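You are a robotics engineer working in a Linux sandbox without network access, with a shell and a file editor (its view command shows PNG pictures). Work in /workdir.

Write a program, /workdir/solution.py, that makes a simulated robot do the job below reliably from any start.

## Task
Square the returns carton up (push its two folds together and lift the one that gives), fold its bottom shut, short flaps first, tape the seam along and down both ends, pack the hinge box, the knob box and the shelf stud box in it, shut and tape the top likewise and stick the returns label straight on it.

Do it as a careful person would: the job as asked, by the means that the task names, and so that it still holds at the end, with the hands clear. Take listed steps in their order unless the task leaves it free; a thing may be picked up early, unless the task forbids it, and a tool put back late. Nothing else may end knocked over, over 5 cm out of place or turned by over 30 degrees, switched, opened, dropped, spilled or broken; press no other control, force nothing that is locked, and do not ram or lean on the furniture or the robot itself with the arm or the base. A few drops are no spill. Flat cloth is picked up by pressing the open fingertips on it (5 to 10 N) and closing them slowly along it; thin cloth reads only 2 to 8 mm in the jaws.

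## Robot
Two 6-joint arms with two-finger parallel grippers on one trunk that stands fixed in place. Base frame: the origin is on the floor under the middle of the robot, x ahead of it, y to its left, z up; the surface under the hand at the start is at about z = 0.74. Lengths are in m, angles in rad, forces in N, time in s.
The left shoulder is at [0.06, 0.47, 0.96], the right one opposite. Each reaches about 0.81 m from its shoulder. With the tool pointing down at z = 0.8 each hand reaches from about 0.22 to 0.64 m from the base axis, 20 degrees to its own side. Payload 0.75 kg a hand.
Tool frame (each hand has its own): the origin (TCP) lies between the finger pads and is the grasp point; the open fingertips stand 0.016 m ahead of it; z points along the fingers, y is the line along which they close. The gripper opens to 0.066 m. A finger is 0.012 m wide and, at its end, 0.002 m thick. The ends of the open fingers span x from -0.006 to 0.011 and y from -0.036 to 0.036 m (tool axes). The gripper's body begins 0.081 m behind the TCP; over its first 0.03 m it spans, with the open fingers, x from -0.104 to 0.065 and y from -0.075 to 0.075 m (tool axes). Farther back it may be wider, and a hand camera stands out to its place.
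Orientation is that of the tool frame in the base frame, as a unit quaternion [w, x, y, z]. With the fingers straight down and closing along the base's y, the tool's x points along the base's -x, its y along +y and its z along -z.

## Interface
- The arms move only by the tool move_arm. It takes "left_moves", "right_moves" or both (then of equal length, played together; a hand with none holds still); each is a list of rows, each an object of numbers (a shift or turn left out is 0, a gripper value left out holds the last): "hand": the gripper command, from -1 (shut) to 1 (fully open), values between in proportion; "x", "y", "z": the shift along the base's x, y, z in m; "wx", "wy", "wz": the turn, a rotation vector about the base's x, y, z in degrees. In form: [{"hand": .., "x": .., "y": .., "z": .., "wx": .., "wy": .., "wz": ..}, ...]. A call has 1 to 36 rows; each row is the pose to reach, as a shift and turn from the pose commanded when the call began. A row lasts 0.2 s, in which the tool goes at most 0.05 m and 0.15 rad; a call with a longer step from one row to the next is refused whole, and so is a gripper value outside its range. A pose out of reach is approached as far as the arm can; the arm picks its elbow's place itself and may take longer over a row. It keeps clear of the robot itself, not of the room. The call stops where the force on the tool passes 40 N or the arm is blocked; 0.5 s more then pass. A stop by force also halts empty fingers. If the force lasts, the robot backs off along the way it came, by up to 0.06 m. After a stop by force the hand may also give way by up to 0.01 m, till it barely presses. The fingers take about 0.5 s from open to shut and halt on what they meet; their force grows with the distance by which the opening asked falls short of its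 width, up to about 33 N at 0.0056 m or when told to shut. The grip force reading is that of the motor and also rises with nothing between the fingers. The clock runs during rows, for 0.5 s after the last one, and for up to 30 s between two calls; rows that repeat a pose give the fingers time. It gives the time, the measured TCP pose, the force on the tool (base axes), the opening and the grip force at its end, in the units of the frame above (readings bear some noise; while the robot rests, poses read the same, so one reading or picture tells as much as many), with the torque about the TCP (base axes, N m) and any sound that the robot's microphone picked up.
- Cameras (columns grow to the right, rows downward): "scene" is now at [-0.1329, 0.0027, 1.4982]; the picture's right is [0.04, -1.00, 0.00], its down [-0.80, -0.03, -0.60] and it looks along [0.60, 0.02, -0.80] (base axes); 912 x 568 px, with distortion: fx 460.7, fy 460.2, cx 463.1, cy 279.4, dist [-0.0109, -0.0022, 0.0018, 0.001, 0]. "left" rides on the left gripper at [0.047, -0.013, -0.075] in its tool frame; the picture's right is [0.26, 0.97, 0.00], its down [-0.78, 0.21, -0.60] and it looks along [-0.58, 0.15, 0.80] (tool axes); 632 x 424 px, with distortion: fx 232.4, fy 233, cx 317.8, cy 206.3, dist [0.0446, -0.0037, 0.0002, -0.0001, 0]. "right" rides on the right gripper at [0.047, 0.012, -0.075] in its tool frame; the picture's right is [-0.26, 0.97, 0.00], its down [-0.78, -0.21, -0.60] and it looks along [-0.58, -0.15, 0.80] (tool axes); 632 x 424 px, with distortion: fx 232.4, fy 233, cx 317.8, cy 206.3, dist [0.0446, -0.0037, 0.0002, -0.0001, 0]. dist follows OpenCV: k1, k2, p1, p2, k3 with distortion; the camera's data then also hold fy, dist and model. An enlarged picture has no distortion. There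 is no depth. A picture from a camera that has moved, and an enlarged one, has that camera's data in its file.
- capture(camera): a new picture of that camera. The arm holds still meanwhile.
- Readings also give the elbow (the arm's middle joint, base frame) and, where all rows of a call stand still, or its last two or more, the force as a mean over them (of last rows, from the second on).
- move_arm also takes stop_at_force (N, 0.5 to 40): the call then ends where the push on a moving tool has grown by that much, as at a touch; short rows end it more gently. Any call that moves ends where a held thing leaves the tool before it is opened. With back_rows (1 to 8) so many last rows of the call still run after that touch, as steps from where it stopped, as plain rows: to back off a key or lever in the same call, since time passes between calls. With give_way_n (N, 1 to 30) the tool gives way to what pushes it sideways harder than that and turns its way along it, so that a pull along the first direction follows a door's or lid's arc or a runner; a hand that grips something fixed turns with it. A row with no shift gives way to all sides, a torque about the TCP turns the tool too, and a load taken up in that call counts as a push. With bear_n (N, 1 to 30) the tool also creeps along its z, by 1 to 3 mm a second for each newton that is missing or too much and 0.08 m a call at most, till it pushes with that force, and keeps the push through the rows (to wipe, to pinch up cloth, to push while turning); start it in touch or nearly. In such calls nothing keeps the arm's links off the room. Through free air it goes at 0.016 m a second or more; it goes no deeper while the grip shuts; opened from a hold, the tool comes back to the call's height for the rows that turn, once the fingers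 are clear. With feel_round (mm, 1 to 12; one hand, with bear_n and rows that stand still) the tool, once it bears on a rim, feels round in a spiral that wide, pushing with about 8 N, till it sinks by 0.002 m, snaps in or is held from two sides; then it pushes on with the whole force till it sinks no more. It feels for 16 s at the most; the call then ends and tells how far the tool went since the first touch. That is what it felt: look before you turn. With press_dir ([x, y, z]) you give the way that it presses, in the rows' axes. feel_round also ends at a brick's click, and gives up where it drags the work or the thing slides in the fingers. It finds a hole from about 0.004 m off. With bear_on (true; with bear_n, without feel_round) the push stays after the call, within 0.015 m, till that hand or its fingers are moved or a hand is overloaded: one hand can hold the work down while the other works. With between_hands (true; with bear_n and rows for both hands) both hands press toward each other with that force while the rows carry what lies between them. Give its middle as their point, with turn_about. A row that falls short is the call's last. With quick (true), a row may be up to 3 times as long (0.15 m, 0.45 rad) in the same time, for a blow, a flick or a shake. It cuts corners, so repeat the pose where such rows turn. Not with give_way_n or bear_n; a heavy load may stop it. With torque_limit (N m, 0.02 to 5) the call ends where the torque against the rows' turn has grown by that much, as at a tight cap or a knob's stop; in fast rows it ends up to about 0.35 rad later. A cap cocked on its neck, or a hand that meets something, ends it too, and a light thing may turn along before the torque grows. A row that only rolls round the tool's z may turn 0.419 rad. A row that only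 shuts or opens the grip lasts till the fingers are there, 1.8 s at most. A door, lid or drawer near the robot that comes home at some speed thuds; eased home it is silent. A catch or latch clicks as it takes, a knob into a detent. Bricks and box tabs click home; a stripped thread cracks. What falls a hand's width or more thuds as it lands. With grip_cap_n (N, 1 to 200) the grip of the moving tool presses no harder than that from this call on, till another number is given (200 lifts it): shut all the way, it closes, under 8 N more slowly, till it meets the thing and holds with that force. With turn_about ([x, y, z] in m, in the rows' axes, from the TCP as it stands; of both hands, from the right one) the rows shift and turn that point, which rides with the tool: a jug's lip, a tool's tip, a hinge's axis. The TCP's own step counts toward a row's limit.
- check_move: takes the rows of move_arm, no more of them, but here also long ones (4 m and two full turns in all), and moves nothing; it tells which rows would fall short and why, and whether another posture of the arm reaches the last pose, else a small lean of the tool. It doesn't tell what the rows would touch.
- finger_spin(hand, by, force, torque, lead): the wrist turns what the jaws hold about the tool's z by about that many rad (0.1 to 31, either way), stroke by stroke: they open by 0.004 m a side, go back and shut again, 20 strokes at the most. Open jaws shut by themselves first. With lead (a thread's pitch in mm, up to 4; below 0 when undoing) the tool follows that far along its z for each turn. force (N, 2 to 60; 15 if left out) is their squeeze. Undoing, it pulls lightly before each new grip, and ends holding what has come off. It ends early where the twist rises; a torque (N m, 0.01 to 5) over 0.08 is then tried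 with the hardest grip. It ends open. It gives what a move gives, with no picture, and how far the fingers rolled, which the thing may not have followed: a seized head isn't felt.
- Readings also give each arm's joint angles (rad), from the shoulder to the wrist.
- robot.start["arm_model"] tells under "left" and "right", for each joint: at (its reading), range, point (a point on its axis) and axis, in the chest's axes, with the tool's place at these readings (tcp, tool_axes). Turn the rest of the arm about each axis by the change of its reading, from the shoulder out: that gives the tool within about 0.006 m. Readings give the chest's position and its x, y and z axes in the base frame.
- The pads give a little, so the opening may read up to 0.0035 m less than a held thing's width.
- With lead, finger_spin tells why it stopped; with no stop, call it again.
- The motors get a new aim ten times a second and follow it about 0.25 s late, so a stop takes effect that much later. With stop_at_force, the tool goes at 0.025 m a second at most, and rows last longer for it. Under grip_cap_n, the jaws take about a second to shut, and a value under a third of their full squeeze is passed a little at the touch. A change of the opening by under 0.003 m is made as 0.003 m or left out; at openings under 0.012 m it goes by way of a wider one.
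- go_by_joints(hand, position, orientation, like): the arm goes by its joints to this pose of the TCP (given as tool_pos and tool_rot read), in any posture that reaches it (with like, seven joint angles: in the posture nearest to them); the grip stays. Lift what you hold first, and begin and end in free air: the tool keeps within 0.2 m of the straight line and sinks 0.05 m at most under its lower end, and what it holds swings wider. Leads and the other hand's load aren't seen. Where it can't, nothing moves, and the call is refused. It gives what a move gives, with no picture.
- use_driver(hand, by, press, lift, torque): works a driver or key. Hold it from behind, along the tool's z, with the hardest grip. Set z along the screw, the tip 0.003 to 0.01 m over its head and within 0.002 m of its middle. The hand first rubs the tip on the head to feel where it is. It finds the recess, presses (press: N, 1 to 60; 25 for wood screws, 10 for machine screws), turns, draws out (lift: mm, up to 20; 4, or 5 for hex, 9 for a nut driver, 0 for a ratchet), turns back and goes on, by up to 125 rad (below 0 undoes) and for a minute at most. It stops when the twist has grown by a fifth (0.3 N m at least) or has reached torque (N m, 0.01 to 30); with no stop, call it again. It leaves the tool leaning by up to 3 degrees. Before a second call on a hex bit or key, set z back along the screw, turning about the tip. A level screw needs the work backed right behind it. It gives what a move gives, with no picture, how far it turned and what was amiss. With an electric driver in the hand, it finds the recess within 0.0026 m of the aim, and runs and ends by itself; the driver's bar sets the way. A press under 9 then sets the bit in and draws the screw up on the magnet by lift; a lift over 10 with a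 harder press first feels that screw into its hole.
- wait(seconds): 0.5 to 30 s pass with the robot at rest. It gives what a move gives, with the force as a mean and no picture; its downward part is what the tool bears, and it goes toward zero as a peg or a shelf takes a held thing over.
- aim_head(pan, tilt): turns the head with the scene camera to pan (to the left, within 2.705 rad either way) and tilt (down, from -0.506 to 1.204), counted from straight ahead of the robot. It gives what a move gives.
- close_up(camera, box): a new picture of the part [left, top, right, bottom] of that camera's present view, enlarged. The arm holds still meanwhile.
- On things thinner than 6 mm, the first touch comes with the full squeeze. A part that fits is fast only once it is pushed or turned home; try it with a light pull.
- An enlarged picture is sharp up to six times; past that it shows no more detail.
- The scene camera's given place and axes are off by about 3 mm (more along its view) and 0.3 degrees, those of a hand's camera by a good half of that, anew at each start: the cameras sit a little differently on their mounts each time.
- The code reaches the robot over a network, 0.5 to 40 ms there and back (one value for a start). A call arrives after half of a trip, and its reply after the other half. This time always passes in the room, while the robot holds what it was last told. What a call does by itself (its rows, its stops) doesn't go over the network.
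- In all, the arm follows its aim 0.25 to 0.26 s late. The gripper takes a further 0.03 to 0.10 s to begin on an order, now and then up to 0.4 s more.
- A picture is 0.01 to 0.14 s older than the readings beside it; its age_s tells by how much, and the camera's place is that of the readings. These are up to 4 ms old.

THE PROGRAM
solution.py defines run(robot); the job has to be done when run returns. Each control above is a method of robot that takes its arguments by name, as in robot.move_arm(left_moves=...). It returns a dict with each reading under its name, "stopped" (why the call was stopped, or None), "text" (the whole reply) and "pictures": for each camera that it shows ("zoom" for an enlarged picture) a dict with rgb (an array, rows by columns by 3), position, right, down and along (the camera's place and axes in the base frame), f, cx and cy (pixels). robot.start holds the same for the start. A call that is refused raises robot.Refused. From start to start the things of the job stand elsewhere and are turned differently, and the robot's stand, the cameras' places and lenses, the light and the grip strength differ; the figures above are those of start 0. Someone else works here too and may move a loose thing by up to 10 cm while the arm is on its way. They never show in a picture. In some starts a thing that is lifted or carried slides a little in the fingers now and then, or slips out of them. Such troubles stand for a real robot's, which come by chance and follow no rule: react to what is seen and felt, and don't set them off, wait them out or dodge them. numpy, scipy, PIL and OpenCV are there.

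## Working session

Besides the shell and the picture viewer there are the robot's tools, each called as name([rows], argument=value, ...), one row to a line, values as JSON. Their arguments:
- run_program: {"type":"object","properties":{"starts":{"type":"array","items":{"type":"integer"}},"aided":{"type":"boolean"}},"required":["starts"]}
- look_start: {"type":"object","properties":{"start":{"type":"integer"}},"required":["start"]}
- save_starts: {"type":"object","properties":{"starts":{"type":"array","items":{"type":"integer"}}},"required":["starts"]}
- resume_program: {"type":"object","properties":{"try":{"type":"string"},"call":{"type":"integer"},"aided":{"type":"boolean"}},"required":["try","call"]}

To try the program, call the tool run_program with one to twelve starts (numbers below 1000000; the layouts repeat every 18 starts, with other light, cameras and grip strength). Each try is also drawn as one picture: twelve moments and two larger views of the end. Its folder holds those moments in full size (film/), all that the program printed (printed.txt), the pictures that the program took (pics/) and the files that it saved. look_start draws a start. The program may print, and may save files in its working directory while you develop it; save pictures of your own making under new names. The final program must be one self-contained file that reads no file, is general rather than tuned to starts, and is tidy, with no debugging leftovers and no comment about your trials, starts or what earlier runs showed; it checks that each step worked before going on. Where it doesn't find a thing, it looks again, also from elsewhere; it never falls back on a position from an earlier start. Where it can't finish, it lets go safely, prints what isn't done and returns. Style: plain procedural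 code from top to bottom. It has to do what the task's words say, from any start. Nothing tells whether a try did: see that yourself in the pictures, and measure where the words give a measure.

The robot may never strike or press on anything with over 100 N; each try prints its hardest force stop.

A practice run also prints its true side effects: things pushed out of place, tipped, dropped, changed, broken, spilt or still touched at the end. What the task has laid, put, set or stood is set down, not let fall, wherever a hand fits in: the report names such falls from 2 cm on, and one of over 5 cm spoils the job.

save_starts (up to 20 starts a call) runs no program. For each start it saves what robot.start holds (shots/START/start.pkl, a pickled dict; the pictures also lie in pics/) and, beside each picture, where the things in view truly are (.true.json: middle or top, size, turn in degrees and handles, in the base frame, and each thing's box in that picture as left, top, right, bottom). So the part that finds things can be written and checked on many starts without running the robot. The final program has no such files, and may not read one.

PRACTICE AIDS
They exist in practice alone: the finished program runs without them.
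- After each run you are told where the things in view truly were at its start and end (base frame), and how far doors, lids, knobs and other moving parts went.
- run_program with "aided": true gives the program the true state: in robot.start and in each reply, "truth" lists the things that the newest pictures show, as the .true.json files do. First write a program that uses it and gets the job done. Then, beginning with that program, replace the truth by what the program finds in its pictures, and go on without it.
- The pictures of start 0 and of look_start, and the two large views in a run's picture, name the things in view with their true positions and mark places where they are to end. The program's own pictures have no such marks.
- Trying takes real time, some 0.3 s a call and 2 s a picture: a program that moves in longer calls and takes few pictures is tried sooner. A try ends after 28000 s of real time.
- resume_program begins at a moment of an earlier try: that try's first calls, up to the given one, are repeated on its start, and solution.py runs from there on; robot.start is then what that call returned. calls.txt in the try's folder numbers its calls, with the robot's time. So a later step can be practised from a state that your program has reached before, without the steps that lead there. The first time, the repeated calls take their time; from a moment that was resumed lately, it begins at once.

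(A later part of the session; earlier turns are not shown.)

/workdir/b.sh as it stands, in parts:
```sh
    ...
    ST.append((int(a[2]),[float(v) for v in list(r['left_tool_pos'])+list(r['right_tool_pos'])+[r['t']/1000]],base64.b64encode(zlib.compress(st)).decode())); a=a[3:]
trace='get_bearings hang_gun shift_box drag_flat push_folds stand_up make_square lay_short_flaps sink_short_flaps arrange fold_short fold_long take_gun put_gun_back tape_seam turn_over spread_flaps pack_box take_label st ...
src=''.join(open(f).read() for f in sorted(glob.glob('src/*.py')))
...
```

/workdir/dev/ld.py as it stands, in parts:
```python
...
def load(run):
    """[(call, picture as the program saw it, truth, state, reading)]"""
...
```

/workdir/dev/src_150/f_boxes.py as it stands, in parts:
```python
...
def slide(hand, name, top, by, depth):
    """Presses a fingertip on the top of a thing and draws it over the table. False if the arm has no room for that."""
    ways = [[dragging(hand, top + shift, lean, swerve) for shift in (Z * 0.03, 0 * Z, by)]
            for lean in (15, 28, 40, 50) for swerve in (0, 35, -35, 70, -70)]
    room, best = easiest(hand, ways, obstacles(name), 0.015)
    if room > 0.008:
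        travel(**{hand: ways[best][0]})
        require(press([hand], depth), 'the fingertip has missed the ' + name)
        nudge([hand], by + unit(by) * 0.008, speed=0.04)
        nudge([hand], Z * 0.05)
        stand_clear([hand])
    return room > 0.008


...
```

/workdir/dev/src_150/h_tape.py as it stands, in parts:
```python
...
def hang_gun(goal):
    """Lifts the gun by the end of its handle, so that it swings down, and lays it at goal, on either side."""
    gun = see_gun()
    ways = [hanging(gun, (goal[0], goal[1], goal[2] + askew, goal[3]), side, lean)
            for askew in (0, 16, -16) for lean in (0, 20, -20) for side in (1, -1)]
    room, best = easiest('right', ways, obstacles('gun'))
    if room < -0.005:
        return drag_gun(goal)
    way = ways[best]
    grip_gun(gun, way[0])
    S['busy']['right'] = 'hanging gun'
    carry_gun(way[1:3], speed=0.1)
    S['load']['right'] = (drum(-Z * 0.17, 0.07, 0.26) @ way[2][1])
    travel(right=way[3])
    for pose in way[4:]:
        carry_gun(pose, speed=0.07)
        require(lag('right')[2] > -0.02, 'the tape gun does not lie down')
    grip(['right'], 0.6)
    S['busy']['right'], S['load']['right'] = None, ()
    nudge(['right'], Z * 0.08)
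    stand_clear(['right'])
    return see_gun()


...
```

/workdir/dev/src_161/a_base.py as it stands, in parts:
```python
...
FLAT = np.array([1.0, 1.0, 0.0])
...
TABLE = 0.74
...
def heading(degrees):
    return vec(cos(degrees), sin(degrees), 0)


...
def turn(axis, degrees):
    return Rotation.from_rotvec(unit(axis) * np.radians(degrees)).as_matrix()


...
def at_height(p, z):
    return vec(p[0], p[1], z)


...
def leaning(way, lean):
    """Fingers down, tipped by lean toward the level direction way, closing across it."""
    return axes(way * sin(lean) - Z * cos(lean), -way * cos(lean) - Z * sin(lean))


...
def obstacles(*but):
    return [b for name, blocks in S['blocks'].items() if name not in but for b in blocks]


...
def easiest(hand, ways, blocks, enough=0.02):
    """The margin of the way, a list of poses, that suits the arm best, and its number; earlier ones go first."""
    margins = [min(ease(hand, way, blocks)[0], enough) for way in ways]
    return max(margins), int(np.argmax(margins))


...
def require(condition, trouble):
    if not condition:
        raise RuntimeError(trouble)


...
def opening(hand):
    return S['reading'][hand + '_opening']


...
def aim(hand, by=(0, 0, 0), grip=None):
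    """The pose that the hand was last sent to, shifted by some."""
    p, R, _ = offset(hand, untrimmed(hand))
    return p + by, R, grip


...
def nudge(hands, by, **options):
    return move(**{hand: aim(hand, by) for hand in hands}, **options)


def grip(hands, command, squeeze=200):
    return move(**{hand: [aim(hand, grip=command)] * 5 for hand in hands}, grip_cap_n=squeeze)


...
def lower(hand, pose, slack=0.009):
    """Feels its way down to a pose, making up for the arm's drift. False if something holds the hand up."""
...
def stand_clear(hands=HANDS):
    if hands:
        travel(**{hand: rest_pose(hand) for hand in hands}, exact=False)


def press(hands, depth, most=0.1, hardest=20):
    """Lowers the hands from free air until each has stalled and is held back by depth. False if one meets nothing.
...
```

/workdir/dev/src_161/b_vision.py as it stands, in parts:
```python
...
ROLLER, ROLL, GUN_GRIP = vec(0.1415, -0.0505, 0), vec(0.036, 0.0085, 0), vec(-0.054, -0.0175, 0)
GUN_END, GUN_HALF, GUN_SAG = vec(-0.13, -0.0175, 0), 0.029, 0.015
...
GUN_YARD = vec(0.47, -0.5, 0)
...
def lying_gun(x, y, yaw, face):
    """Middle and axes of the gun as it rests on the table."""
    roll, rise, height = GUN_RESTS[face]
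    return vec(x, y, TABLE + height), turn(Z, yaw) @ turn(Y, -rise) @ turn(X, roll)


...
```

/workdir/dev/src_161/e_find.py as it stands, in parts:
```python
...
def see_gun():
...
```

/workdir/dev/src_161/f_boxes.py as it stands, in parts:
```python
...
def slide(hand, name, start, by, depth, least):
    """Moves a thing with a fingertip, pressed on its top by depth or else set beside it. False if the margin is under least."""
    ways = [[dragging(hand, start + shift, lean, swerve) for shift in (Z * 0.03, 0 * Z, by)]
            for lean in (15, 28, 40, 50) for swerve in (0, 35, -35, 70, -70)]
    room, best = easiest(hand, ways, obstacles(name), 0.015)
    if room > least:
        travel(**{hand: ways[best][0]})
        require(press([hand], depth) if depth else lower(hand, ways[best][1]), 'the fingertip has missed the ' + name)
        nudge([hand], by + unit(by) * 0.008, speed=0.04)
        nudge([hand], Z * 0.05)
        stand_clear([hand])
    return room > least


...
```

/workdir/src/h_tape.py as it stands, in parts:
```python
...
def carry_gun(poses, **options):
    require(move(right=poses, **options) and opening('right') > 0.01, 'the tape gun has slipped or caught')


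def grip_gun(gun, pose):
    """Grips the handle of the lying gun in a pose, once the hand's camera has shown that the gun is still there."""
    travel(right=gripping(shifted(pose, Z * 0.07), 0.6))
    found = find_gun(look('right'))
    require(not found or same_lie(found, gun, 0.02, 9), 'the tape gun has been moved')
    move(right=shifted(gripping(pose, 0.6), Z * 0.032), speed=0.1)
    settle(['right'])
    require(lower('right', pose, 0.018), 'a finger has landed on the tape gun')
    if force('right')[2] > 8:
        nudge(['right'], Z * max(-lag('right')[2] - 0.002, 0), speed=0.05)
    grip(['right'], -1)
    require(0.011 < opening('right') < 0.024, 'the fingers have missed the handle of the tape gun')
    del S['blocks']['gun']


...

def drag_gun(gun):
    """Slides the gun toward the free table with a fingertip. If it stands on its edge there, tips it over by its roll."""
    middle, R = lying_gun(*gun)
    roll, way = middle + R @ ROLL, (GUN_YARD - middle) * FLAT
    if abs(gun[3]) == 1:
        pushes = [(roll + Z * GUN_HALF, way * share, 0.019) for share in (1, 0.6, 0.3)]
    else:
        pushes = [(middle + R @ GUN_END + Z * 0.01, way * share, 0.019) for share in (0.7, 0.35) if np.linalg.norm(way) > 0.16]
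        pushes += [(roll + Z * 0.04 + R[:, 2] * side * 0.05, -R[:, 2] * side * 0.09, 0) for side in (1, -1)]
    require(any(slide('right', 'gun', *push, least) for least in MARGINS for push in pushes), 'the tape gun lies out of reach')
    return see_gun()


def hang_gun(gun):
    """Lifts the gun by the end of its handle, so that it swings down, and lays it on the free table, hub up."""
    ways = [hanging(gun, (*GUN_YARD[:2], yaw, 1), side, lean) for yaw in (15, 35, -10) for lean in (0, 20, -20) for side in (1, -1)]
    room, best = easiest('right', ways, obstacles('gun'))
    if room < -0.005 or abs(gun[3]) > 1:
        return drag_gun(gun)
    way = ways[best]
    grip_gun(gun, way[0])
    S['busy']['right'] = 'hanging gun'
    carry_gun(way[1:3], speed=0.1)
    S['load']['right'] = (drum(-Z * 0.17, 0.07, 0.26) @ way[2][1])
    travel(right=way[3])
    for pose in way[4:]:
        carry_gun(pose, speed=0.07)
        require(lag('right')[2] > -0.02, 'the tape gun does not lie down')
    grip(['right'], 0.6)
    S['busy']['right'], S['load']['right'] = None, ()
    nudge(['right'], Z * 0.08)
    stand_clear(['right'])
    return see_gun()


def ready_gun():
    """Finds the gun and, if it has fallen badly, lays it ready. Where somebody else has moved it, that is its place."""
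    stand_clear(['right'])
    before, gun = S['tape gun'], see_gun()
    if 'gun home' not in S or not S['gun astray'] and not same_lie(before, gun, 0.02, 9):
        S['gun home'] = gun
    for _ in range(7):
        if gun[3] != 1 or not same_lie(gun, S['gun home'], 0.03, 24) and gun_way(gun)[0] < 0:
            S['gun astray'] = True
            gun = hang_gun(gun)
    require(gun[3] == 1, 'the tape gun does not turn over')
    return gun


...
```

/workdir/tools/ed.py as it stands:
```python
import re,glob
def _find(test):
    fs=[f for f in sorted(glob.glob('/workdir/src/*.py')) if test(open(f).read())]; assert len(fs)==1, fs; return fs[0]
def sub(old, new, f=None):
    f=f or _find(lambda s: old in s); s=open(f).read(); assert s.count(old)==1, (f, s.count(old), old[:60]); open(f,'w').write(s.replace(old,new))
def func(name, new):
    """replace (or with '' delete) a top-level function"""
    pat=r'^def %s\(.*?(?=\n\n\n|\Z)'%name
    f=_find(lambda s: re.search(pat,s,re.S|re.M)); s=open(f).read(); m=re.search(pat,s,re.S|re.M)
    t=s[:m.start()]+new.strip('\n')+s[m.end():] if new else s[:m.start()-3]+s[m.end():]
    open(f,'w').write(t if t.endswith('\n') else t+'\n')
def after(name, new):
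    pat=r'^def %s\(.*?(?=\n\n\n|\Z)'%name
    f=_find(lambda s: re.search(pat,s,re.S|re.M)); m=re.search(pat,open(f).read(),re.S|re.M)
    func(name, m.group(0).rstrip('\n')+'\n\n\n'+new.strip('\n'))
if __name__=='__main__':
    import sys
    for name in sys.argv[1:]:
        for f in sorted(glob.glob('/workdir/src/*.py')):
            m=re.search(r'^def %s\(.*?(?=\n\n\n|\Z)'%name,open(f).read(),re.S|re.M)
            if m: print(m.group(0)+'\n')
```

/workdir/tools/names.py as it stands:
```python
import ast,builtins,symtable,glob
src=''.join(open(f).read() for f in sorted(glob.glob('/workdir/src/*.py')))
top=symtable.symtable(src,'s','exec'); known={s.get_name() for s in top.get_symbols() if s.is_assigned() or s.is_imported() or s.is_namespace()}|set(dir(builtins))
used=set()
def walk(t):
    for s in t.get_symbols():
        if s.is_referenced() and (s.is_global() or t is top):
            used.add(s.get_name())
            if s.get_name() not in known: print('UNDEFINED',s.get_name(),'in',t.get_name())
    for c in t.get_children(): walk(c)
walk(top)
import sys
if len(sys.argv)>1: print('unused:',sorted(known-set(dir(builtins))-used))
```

resume_program(try="157_start60", call=634, aided=true)

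```text
start 60: the program ran to its end; ended at 1078 s after 246 calls; force stops 2, the hardest at 45 N; side effects: none; picture: runs/162_start60/film.png
truly, at the start (base frame, m): returns carton middle [0.424, -0.061, 0.742], turned -84.0 degrees; hinge box middle [0.448, 0.281, 0.759], turned -33.0 degrees; returns carton inside top [0.38, -0.066, 0.818], turned -84.0 degrees; knob box middle [0.37, 0.113, 0.759], turned 163.0 degrees; shelf stud box middle [0.526, 0.162, 0.754], turned 54.0 degrees; returns label middle [0.557, 0.31, 0.815], turned -95.0 degrees; returns carton front bottom flap middle [0.336, -0.071, 0.742], turned to 0.0 degrees (shut 90.0, open 0.0); returns carton left bottom flap middle [0.336, -0.036, 0.748], turned to 0.0 degrees (shut 90.0, open 0.0); returns carton back bottom flap middle [0.352, -0.22, 0.751], turned to 0.0 degrees (shut 90.0, open 0.0); returns carton left wall middle [0.42, -0.026, 0.748], turned to 2.0 degrees (shut 90.0, open 0.0); returns carton back wall middle [0.441, -0.21, 0.751], turned to 178.0 degrees (shut 90.0, open 0.0); returns carton left top flap middle [0.504, -0.017, 0.748], turned to 0.0 degrees (shut 90.0, open 0.0); returns carton front top flap middle [0.512, -0.051, 0.742], turned to 0.0 degrees (shut 90.0, open 0.0); label feeder middle [0.583, 0.308, 0.777], turned -95.0 degrees; returns carton back top flap middle [0.529, -0.2, 0.751], turned to 0.0 degrees (shut 90.0, open 0.0); blue tape gun middle [0.436, -0.401, 0.769], turned 14.0 degrees
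truly, at the end (base frame, m): returns carton middle [0.403, 0.067, 0.866], turned 163.0 degrees; hinge box middle [0.448, 0.281, 0.759], turned -33.0 degrees; returns carton inside top [0.38, -0.006, 0.911], turned 163.0 degrees; knob box middle [0.379, 0.535, 0.759], turned 61.0 degrees; shelf stud box middle [0.523, 0.538, 0.754], turned -149.0 degrees; returns label middle [0.557, 0.31, 0.815], turned -95.0 degrees; returns carton right wall middle [0.275, 0.026, 0.866], turned to 91.2 degrees (shut 90.0, open 0.0); returns carton right top flap middle [0.274, 0.027, 0.782], turned to -1.1 degrees (shut 90.0, open 0.0); returns carton front bottom flap middle [0.392, 0.03, 0.917], turned to 90.0 degrees (shut 90.0, open 0.0); returns carton back bottom flap middle [0.372, -0.044, 0.917], turned to 90.2 degrees (shut 90.0, open 0.0); returns carton back wall middle [0.36, -0.081, 0.866], turned to 88.8 degrees (shut 90.0, open 0.0); returns carton front top flap middle [0.403, 0.067, 0.778], turned to 0.3 degrees (shut 90.0, open 0.0); returns carton back top flap middle [0.361, -0.08, 0.778], turned to 0.6 degrees (shut 90.0, open 0.0); returns carton left bottom flap middle [0.452, -0.03, 0.912], turned to 92.0 degrees (shut 90.0, open 0.0); returns carton left wall middle [0.489, -0.041, 0.866], turned to 91.2 degrees (shut 90.0, open 0.0); returns carton left top flap middle [0.488, -0.04, 0.782], turned to 1.3 degrees (shut 90.0, open 0.0)
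truly, parts that move: returns carton front bottom flap turns from 90 (shut) to 0 (open) degrees: 0 at the start, 0 to 90.4 on the way, 90 at the end; returns carton left bottom flap turns from 90 (shut) to 0 (open) degrees: 0 at the start, -11.8 to 151.7 on the way, 92 at the end; returns carton back bottom flap turns from 90 (shut) to 0 (open) degrees: 0 at the start, -7.6 to 90.4 on the way, 90.2 at the end; returns carton left wall turns from 90 (shut) to 0 (open) degrees: 2 at the start, 2 to 135 on the way, 91.2 at the end; returns carton back wall turns from 90 (shut) to 0 (open) degrees: 178 at the start, 45 to 178 on the way, 88.8 at the end; returns carton left top flap turns from 90 (shut) to 0 (open) degrees: 0 at the start, -1.5 to 1.3 on the way, 1.3 at the end; returns carton front top flap turns from 90 (shut) to 0 (open) degrees: 0 at the start, -1.8 to 6.5 on the way, 0.3 at the end; returns carton back top flap turns from 90 (shut) to 0 (open) degrees: 0 at the start, -1.1 to 11.3 on the way, 0.6 at the end
  -2.  ]
   MOVED #772 blue tape gun [ -9. -18.   0.] -1 hand 0.15
The drag gave [ 0.61 -0.31 64.92 -2.  ]
   MOVED #785 blue tape gun [ -7. -14.   0.] -1 hand 0.14
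The drag gave [ 0.61 -0.32 64.6  -2.  ]
The drag gave [ 0.6  -0.34 65.15 -2.  ]
   MOVED #810 blue tape gun [ -7. -13.   0.] -1 hand 0.14
The drag gave [ 0.59 -0.36 64.66 -2.  ]
   MOVED #823 blue tape gun [-19. -15.  -3.] 2 hand 0.15
The drag gave [ 0.59 -0.37 64.71 -2.  ]
Trying again, because the tape gun does not turn over
   STOP #854 stopped in row 2 (right hand): the force on the tool passed its limit at 45 N (the readings are from after the stop); the commanded pose 
The drag gave [ 0.63 -0.38  5.42  1.  ]
The gun is back
```

```bash
cd /workdir && grep -v 'The drag\|MOVED' runs/162_start60/log.txt | cut -c1-100; python3 - <<'P'
exec(open('dev/ld.py').read())
print([i[0] for i in load('162') if 'dist' not in i[1]])
P
```

```text
   REPLAY DIFFERS [-0.057  0.042 -0.05  -0.161 -0.237  0.081  0.091]
   gun [ 0.684 -0.196] 102 no truth -2
   gun [ 0.658 -0.234] 84 no truth -2
MARK 656 hang_gun t=773 real=31 O[ 0.382 -0.007  0.866] y163.0 t[-0. -0. -1.] th91.2 bb=90 fb=90 lb=
   gun [ 0.651 -0.229] 75 no truth -2
MARK 672 hang_gun t=795 real=55 O[ 0.382 -0.007  0.866] y163.0 t[-0. -0. -1.] th91.2 bb=90 fb=90 lb=
   gun [ 0.646 -0.242] 75 no truth -2
MARK 684 hang_gun t=814 real=72 O[ 0.382 -0.007  0.866] y163.0 t[-0. -0. -1.] th91.2 bb=90 fb=90 lb=
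   gun [ 0.639 -0.236] 67 no truth -2
MARK 701 hang_gun t=836 real=94 O[ 0.382 -0.007  0.866] y163.0 t[-0. -0. -1.] th91.2 bb=90 fb=90 lb=
   gun [ 0.636 -0.254] 67 no truth -2
MARK 714 hang_gun t=856 real=112 O[ 0.382 -0.007  0.866] y163.0 t[-0. -0. -1.] th91.2 bb=90 fb=90 lb
   gun [ 0.632 -0.25 ] 63 no truth -2
MARK 727 hang_gun t=875 real=128 O[ 0.382 -0.007  0.866] y163.0 t[-0. -0. -1.] th91.2 bb=90 fb=90 lb
   gun [ 0.628 -0.263] 63 no truth -2
MARK 739 hang_gun t=893 real=143 O[ 0.382 -0.007  0.866] y163.0 t[-0. -0. -1.] th91.2 bb=90 fb=90 lb
Trying again, because the tape gun does not turn over
   gun [ 0.628 -0.262] 63 no truth -2
   gun [ 0.622 -0.28 ] 64 no truth -2
MARK 758 hang_gun t=919 real=164 O[ 0.382 -0.007  0.866] y163.0 t[-0. -0. -1.] th91.2 bb=90 fb=90 lb
   gun [ 0.617 -0.296] 64 no truth -2
MARK 771 hang_gun t=937 real=179 O[ 0.382 -0.007  0.866] y163.0 t[-0. -0. -1.] th91.2 bb=90 fb=90 lb
   gun [ 0.614 -0.308] 65 no truth -2
MARK 784 hang_gun t=955 real=194 O[ 0.382 -0.007  0.866] y163.0 t[-0. -0. -1.] th91.2 bb=90 fb=90 lb
   gun [ 0.607 -0.325] 65 no truth -2
MARK 797 hang_gun t=973 real=209 O[ 0.382 -0.007  0.866] y163.0 t[-0. -0. -1.] th91.2 bb=90 fb=90 lb
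   gun [ 0.604 -0.337] 65 no truth -2
MARK 809 hang_gun t=989 real=226 O[ 0.382 -0.007  0.866] y163.0 t[-0. -0. -1.] th91.2 bb=90 fb=90 lb
   gun [ 0.595 -0.355] 65 no truth -2
MARK 822 hang_gun t=1006 real=241 O[ 0.382 -0.007  0.866] y163.0 t[-0. -0. -1.] th91.2 bb=90 fb=90 l
   gun [ 0.588 -0.37 ] 65 no truth -2
MARK 835 hang_gun t=1023 real=257 O[ 0.382 -0.007  0.866] y163.0 t[-0. -0. -1.] th91.2 bb=90 fb=90 l
Trying again, because the tape gun does not turn over
   gun [ 0.589 -0.37 ] 65 no truth -2
   STOP #854 stopped in row 2 (right hand): the force on the tool passed its limit at 45 N (the read
   gun [ 0.634 -0.384] 5 no truth 1
MARK 857 hang_gun t=1046 real=280 O[ 0.382 -0.007  0.866] y163.0 t[-0. -0. -1.] th91.2 bb=90 fb=90 l
   gun by hand [ 0.63  -0.383] 6 err [ 5. -0.] -0.3
   gripped o19.7 miss[-1  6 -4] lag-2 F4
MARK 869 take_gun t=1063 real=300 O[ 0.382 -0.007  0.866] y163.0 t[-0. -0. -1.] th91.2 bb=90 fb=90 l
   gun [ 0.438 -0.408] 15 no truth 1
MARK 879 put_gun_back t=1078 real=320 O[ 0.382 -0.007  0.866] y163.0 t[-0. -0. -1.] th91.2 bb=90 fb=
The gun is back
[639, 641, 656, 672, 684, 701, 714, 727, 739, 745, 758, 771, 784, 797, 809, 822, 835, 841, 857, 877, 879]
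```

```bash
cd /workdir && PYTHONPATH=tools python3 - <<'P'
from ed import *
after('hanging','''def towing(gun, side, lean):
    """The right hand pulls a gun that stands on its edge to the free table, and rolls it until it tips onto its plate."""
    ahead = heading(gun[2])
    R = leaning(ahead * side, lean)
    here, there = (at_height(middle, TABLE + 0.045) - ahead * 0.105 for middle in (gun, GUN_YARD))
    return [(here - Z * 0.023, R, -1), (here, R, -1), (there, R, -1), (there, turn(ahead, -22 * gun[3]) @ R, -1)]
''')
func('drag_gun','''def drag_gun(gun):
    """Slides the gun toward the free table with a fingertip on its hub or, if it stands on its edge, on its handle."""
    middle, R = lying_gun(*gun)
    top = middle + R @ ROLL + Z * GUN_HALF if abs(gun[3]) == 1 else middle + R @ GUN_END + Z * 0.01
    require(any(slide('right', 'gun', top, (GUN_YARD - middle) * FLAT * share, 0.019, least)
                for least in MARGINS for share in (1, 0.6, 0.3)), 'the tape gun lies out of reach')


def tow_gun(gun):
    """Lays a gun that stands on its edge down on the free table. False if the hand has no room."""
    ways = [towing(gun, side, lean) for lean in (0, 20, -20, 40) for side in (1, -1)]
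    room, best = easiest('right', ways, obstacles('gun'))
    if room < -0.005:
        return False
    grip_gun(gun, ways[best][0])
    carry_gun(ways[best][1:], speed=0.07, spin=24)
    grip(['right'], 1)
    nudge(['right'], -0.08 * aim('right')[1][:, 2])
    return True
''')
sub('''and lays it on the free table, hub up."""''','''and lays it hub up. False if the hand has no room."""''')
sub('''    if room < -0.005 or abs(gun[3]) > 1:
        return drag_gun(gun)
''','''    if room < -0.005:
        return False
''')
sub('''    nudge(['right'], Z * 0.08)
    stand_clear(['right'])
    return see_gun()
''','''    nudge(['right'], Z * 0.08)
    return True
''')
sub('''            gun = hang_gun(gun)
''','''            if not (hang_gun(gun) if abs(gun[3]) == 1 else tow_gun(gun)):
                drag_gun(gun)
            stand_clear(['right'])
            gun = see_gun()
''')
sub("require(0.011 < opening('right') < 0.024,","require(0.011 < opening('right') < 0.024 * abs(gun[3]),")
sub('''with a fingertip, pressed on its top by depth or else set beside it.''','''with a fingertip that is pressed on its top by depth.''')
sub("require(press([hand], depth) if depth else lower(hand, ways[best][1]),","require(press([hand], depth),")
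P
sed -i 's/get_bearings hang_gun/get_bearings hang_gun tow_gun/' b.sh; ./b.sh -r 157_start60 534 '
V["keep"]=1; V["n"]=634; S["reading"]=S["robot"].start; S["busy"]={h:None for h in HANDS}; S["load"]["right"]=(); call("wait",seconds=0.5); take_stock(HANDS,True)
persist(lambda: (take_gun(), put_gun_back()), hands=["right"]); print("The gun is back")'
```

```text
built
```

resume_program(try="157_start60", call=634, aided=true)

```text
start 60: the program ran to its end; ended at 829 s after 62 calls; force stops 0; side effects: rt gun is still touched; picture: runs/163_start60/film.png
truly, at the start (base frame, m): returns carton middle [0.424, -0.061, 0.742], turned -84.0 degrees; hinge box middle [0.448, 0.281, 0.759], turned -33.0 degrees; returns carton inside top [0.38, -0.066, 0.818], turned -84.0 degrees; knob box middle [0.37, 0.113, 0.759], turned 163.0 degrees; shelf stud box middle [0.526, 0.162, 0.754], turned 54.0 degrees; returns label middle [0.557, 0.31, 0.815], turned -95.0 degrees; returns carton front bottom flap middle [0.336, -0.071, 0.742], turned to 0.0 degrees (shut 90.0, open 0.0); returns carton left bottom flap middle [0.336, -0.036, 0.748], turned to 0.0 degrees (shut 90.0, open 0.0); returns carton back bottom flap middle [0.352, -0.22, 0.751], turned to 0.0 degrees (shut 90.0, open 0.0); returns carton left wall middle [0.42, -0.026, 0.748], turned to 2.0 degrees (shut 90.0, open 0.0); returns carton back wall middle [0.441, -0.21, 0.751], turned to 178.0 degrees (shut 90.0, open 0.0); returns carton left top flap middle [0.504, -0.017, 0.748], turned to 0.0 degrees (shut 90.0, open 0.0); returns carton front top flap middle [0.512, -0.051, 0.742], turned to 0.0 degrees (shut 90.0, open 0.0); label feeder middle [0.583, 0.308,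 0.777], turned -95.0 degrees; returns carton back top flap middle [0.529, -0.2, 0.751], turned to 0.0 degrees (shut 90.0, open 0.0); blue tape gun middle [0.436, -0.401, 0.769], turned 14.0 degrees
truly, at the end (base frame, m): returns carton middle [0.403, 0.067, 0.866], turned 163.0 degrees; hinge box middle [0.448, 0.281, 0.759], turned -33.0 degrees; returns carton inside top [0.38, -0.006, 0.911], turned 163.0 degrees; knob box middle [0.379, 0.535, 0.759], turned 61.0 degrees; shelf stud box middle [0.523, 0.538, 0.754], turned -149.0 degrees; returns label middle [0.557, 0.31, 0.815], turned -95.0 degrees; returns carton right wall middle [0.275, 0.026, 0.866], turned to 91.2 degrees (shut 90.0, open 0.0); returns carton right bottom flap middle [0.312, 0.016, 0.912], turned to 91.7 degrees (shut 90.0, open 0.0); returns carton right top flap middle [0.274, 0.027, 0.782], turned to -1.1 degrees (shut 90.0, open 0.0); blue tape gun middle [0.658, -0.229, 0.789], turned 82.0 degrees; returns carton front bottom flap middle [0.392, 0.03, 0.917], turned to 90.0 degrees (shut 90.0, open 0.0); returns carton back bottom flap middle [0.372, -0.044, 0.917], turned to 90.2 degrees (shut 90.0, open 0.0); returns carton back wall middle [0.36, -0.081, 0.866], turned to 88.8 degrees (shut 90.0, open 0.0); returns carton back top flap middle [0.361, -0.08, 0.778], turned to 0.6 degrees (shut 90.0, open 0.0); returns carton left top flap middle [0.488, -0.04, 0.782], turned to 1.3 degrees (shut 90.0, open 0.0); leaflet middle [0.801, 0.0, 0.873], turned -91.0 degrees
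truly, parts that move: returns carton front bottom flap turns from 90 (shut) to 0 (open) degrees: 0 at the start, 0 to 90.1 on the way, 90 at the end; returns carton left bottom flap turns from 90 (shut) to 0 (open) degrees: 0 at the start, 0 to 92 on the way, 92 at the end; returns carton back bottom flap turns from 90 (shut) to 0 (open) degrees: 0 at the start, 0 to 90.2 on the way, 90.2 at the end; returns carton left wall turns from 90 (shut) to 0 (open) degrees: 2 at the start, 2 to 91.2 on the way, 91.2 at the end; returns carton back wall turns from 90 (shut) to 0 (open) degrees: 178 at the start, 88.8 to 178 on the way, 88.8 at the end; returns carton left top flap turns from 90 (shut) to 0 (open) degrees: 0 at the start, 0 to 1.3 on the way, 1.3 at the end; returns carton front top flap turns from 90 (shut) to 0 (open) degrees: 0 at the start, 0 to 0 on the way, 0 at the end; returns carton back top flap turns from 90 (shut) to 0 (open) degrees: 0 at the start, 0 to 0.6 on the way, 0.6 at the end
   REPLAY DIFFERS [-0.057  0.042 -0.05  -0.161 -0.237  0.081  0.091]
   MOVED #653 blue tape gun [-19. -35.   0.] -17 hand 0.37
Trying again, because a finger has landed on the tape gun
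Trying again, because a finger has landed on the tape gun
    raise RuntimeError(trouble)
RuntimeError: a finger has landed on the tape gun
```

```bash
cd /workdir && cut -c1-100 runs/163_start60/log.txt
```

```text
   REPLAY DIFFERS [-0.057  0.042 -0.05  -0.161 -0.237  0.081  0.091]
   gun [ 0.684 -0.196] 103 no truth -2
MARK 641 tow_gun t=750 real=8 O[ 0.382 -0.007  0.866] y163.0 t[-0. -0. -1.] th91.2 bb=90 fb=90 lb=92
   MOVED #653 blue tape gun [-19. -35.   0.] -17 hand 0.37
   gun [ 0.664 -0.23 ] 87 no truth -2
   gun by hand None
Trying again, because a finger has landed on the tape gun
   gun [ 0.664 -0.23 ] 86 no truth -2
   gun by hand None
Trying again, because a finger has landed on the tape gun
   gun [ 0.664 -0.23 ] 86 no truth -2
   gun by hand None
    ~~~~~~~~^^^^^^^^^^^^^^^^^^^^
  File "solution.py", line 2609, in g
    r = f(*a, **k)
  File "solution.py", line 2082, in grip_gun
    require(lower('right', pose, 0.018), 'a finger has landed on the tape gun')
    ~~~~~~~^^^^^^^^^^^^^^^^^^^^^^^^^^^^^^^^^^^^^^^^^^^^^^^^^^^^^^^^^^^^^^^^^^^^
  File "solution.py", line 207, in require
    raise RuntimeError(trouble)
RuntimeError: a finger has landed on the tape gun

   at error #695 l[0.265 0.03  0.892] lag[ 1 -1  4] F[0 0 0] o66 r[ 0.661 -0.335  0.801] lag[ -7   6
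MARK 695 error t=829 real=79 O[ 0.382 -0.007  0.866] y163.0 t[-0. -0. -1.] th91.2 bb=90 fb=90 lb=92 
```

```bash
cd /workdir && ls src && wc -l src/*.py && python3 tools/ed.py grip_gun tow_gun towing ready_gun drag_gun hang_gun take_gun
```

```text
a_base.py
b_vision.py
c_poses.py
d_places.py
e_find.py
f_boxes.py
g_bottom.py
h_tape.py
i_tape.py
j_pack.py
k_label.py
z_run.py
   496 src/a_base.py
   446 src/b_vision.py
   286 src/c_poses.py
   114 src/d_places.py
   209 src/e_find.py
   168 src/f_boxes.py
   339 src/g_bottom.py
   120 src/h_tape.py
   164 src/i_tape.py
    42 src/j_pack.py
    66 src/k_label.py
    97 src/z_run.py
  2547 total
def grip_gun(gun, pose):
    """Grips the handle of the lying gun in a pose, once the hand's camera has shown that the gun is still there."""
    travel(right=gripping(shifted(pose, Z * 0.07), 0.6))
    found = find_gun(look('right'))
    require(not found or same_lie(found, gun, 0.02, 9), 'the tape gun has been moved')
    move(right=shifted(gripping(pose, 0.6), Z * 0.032), speed=0.1)
    settle(['right'])
    require(lower('right', pose, 0.018), 'a finger has landed on the tape gun')
    if force('right')[2] > 8:
        nudge(['right'], Z * max(-lag('right')[2] - 0.002, 0), speed=0.05)
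    grip(['right'], -1)
    require(0.011 < opening('right') < 0.024 * abs(gun[3]), 'the fingers have missed the handle of the tape gun')
    del S['blocks']['gun']

def tow_gun(gun):
    """Lays a gun that stands on its edge down on the free table. False if the hand has no room."""
    ways = [towing(gun, side, lean) for lean in (0, 20, -20, 40) for side in (1, -1)]
    room, best = easiest('right', ways, obstacles('gun'))
    if room < -0.005:
        return False
    grip_gun(gun, ways[best][0])
    carry_gun(ways[best][1:], speed=0.07, spin=24)
    grip(['right'], 1)
    nudge(['right'], -0.08 * aim('right')[1][:, 2])
    return True

def towing(gun, side, lean):
    """The right hand pulls a gun that stands on its edge to the free table, and rolls it until it tips onto its plate."""
    ahead = heading(gun[2])
    R = leaning(ahead * side, lean)
    here, there = (at_height(middle, TABLE + 0.045) - ahead * 0.105 for middle in (gun, GUN_YARD))
    return [(here - Z * 0.023, R, -1), (here, R, -1), (there, R, -1), (there, turn(ahead, -22 * gun[3]) @ R, -1)]

def ready_gun():
    """Finds the gun and, if it has fallen badly, lays it ready. Where somebody else has moved it, that is its place."""
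    stand_clear(['right'])
    before, gun = S['tape gun'], see_gun()
    if 'gun home' not in S or not S['gun astray'] and not same_lie(before, gun, 0.02, 9):
        S['gun home'] = gun
    for _ in range(7):
        if gun[3] != 1 or not same_lie(gun, S['gun home'], 0.03, 24) and gun_way(gun)[0] < 0:
            S['gun astray'] = True
            if not (hang_gun(gun) if abs(gun[3]) == 1 else tow_gun(gun)):
                drag_gun(gun)
            stand_clear(['right'])
            gun = see_gun()
    require(gun[3] == 1, 'the tape gun does not turn over')
    return gun

def drag_gun(gun):
    """Slides the gun toward the free table with a fingertip on its hub or, if it stands on its edge, on its handle."""
    middle, R = lying_gun(*gun)
    top = middle + R @ ROLL + Z * GUN_HALF if abs(gun[3]) == 1 else middle + R @ GUN_END + Z * 0.01
    require(any(slide('right', 'gun', top, (GUN_YARD - middle) * FLAT * share, 0.019, least)
                for least in MARGINS for share in (1, 0.6, 0.3)), 'the tape gun lies out of reach')

def hang_gun(gun):
    """Lifts the gun by the end of its handle, so that it swings down, and lays it hub up. False if the hand has no room."""
    ways = [hanging(gun, (*GUN_YARD[:2], yaw, 1), side, lean) for yaw in (15, 35, -10) for lean in (0, 20, -20) for side in (1, -1)]
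    room, best = easiest('right', ways, obstacles('gun'))
    if room < -0.005:
        return False
    way = ways[best]
    grip_gun(gun, way[0])
    S['busy']['right'] = 'hanging gun'
    carry_gun(way[1:3], speed=0.1)
    S['load']['right'] = (drum(-Z * 0.17, 0.07, 0.26) @ way[2][1])
    travel(right=way[3])
    for pose in way[4:]:
        carry_gun(pose, speed=0.07)
        require(lag('right')[2] > -0.02, 'the tape gun does not lie down')
    grip(['right'], 0.6)
    S['busy']['right'], S['load']['right'] = None, ()
    nudge(['right'], Z * 0.08)
    return True

def take_gun():
    S['gun in hand'] = GUN_AS_TAKEN
    gun = ready_gun()
    way = gun_way(gun)[1]
    grip_gun(gun, way[0])
    S['busy']['right'], S['load']['right'], S['gun astray'] = 'tape gun', gun_load(), True
    carry_gun(way[1:], spin=24)
```

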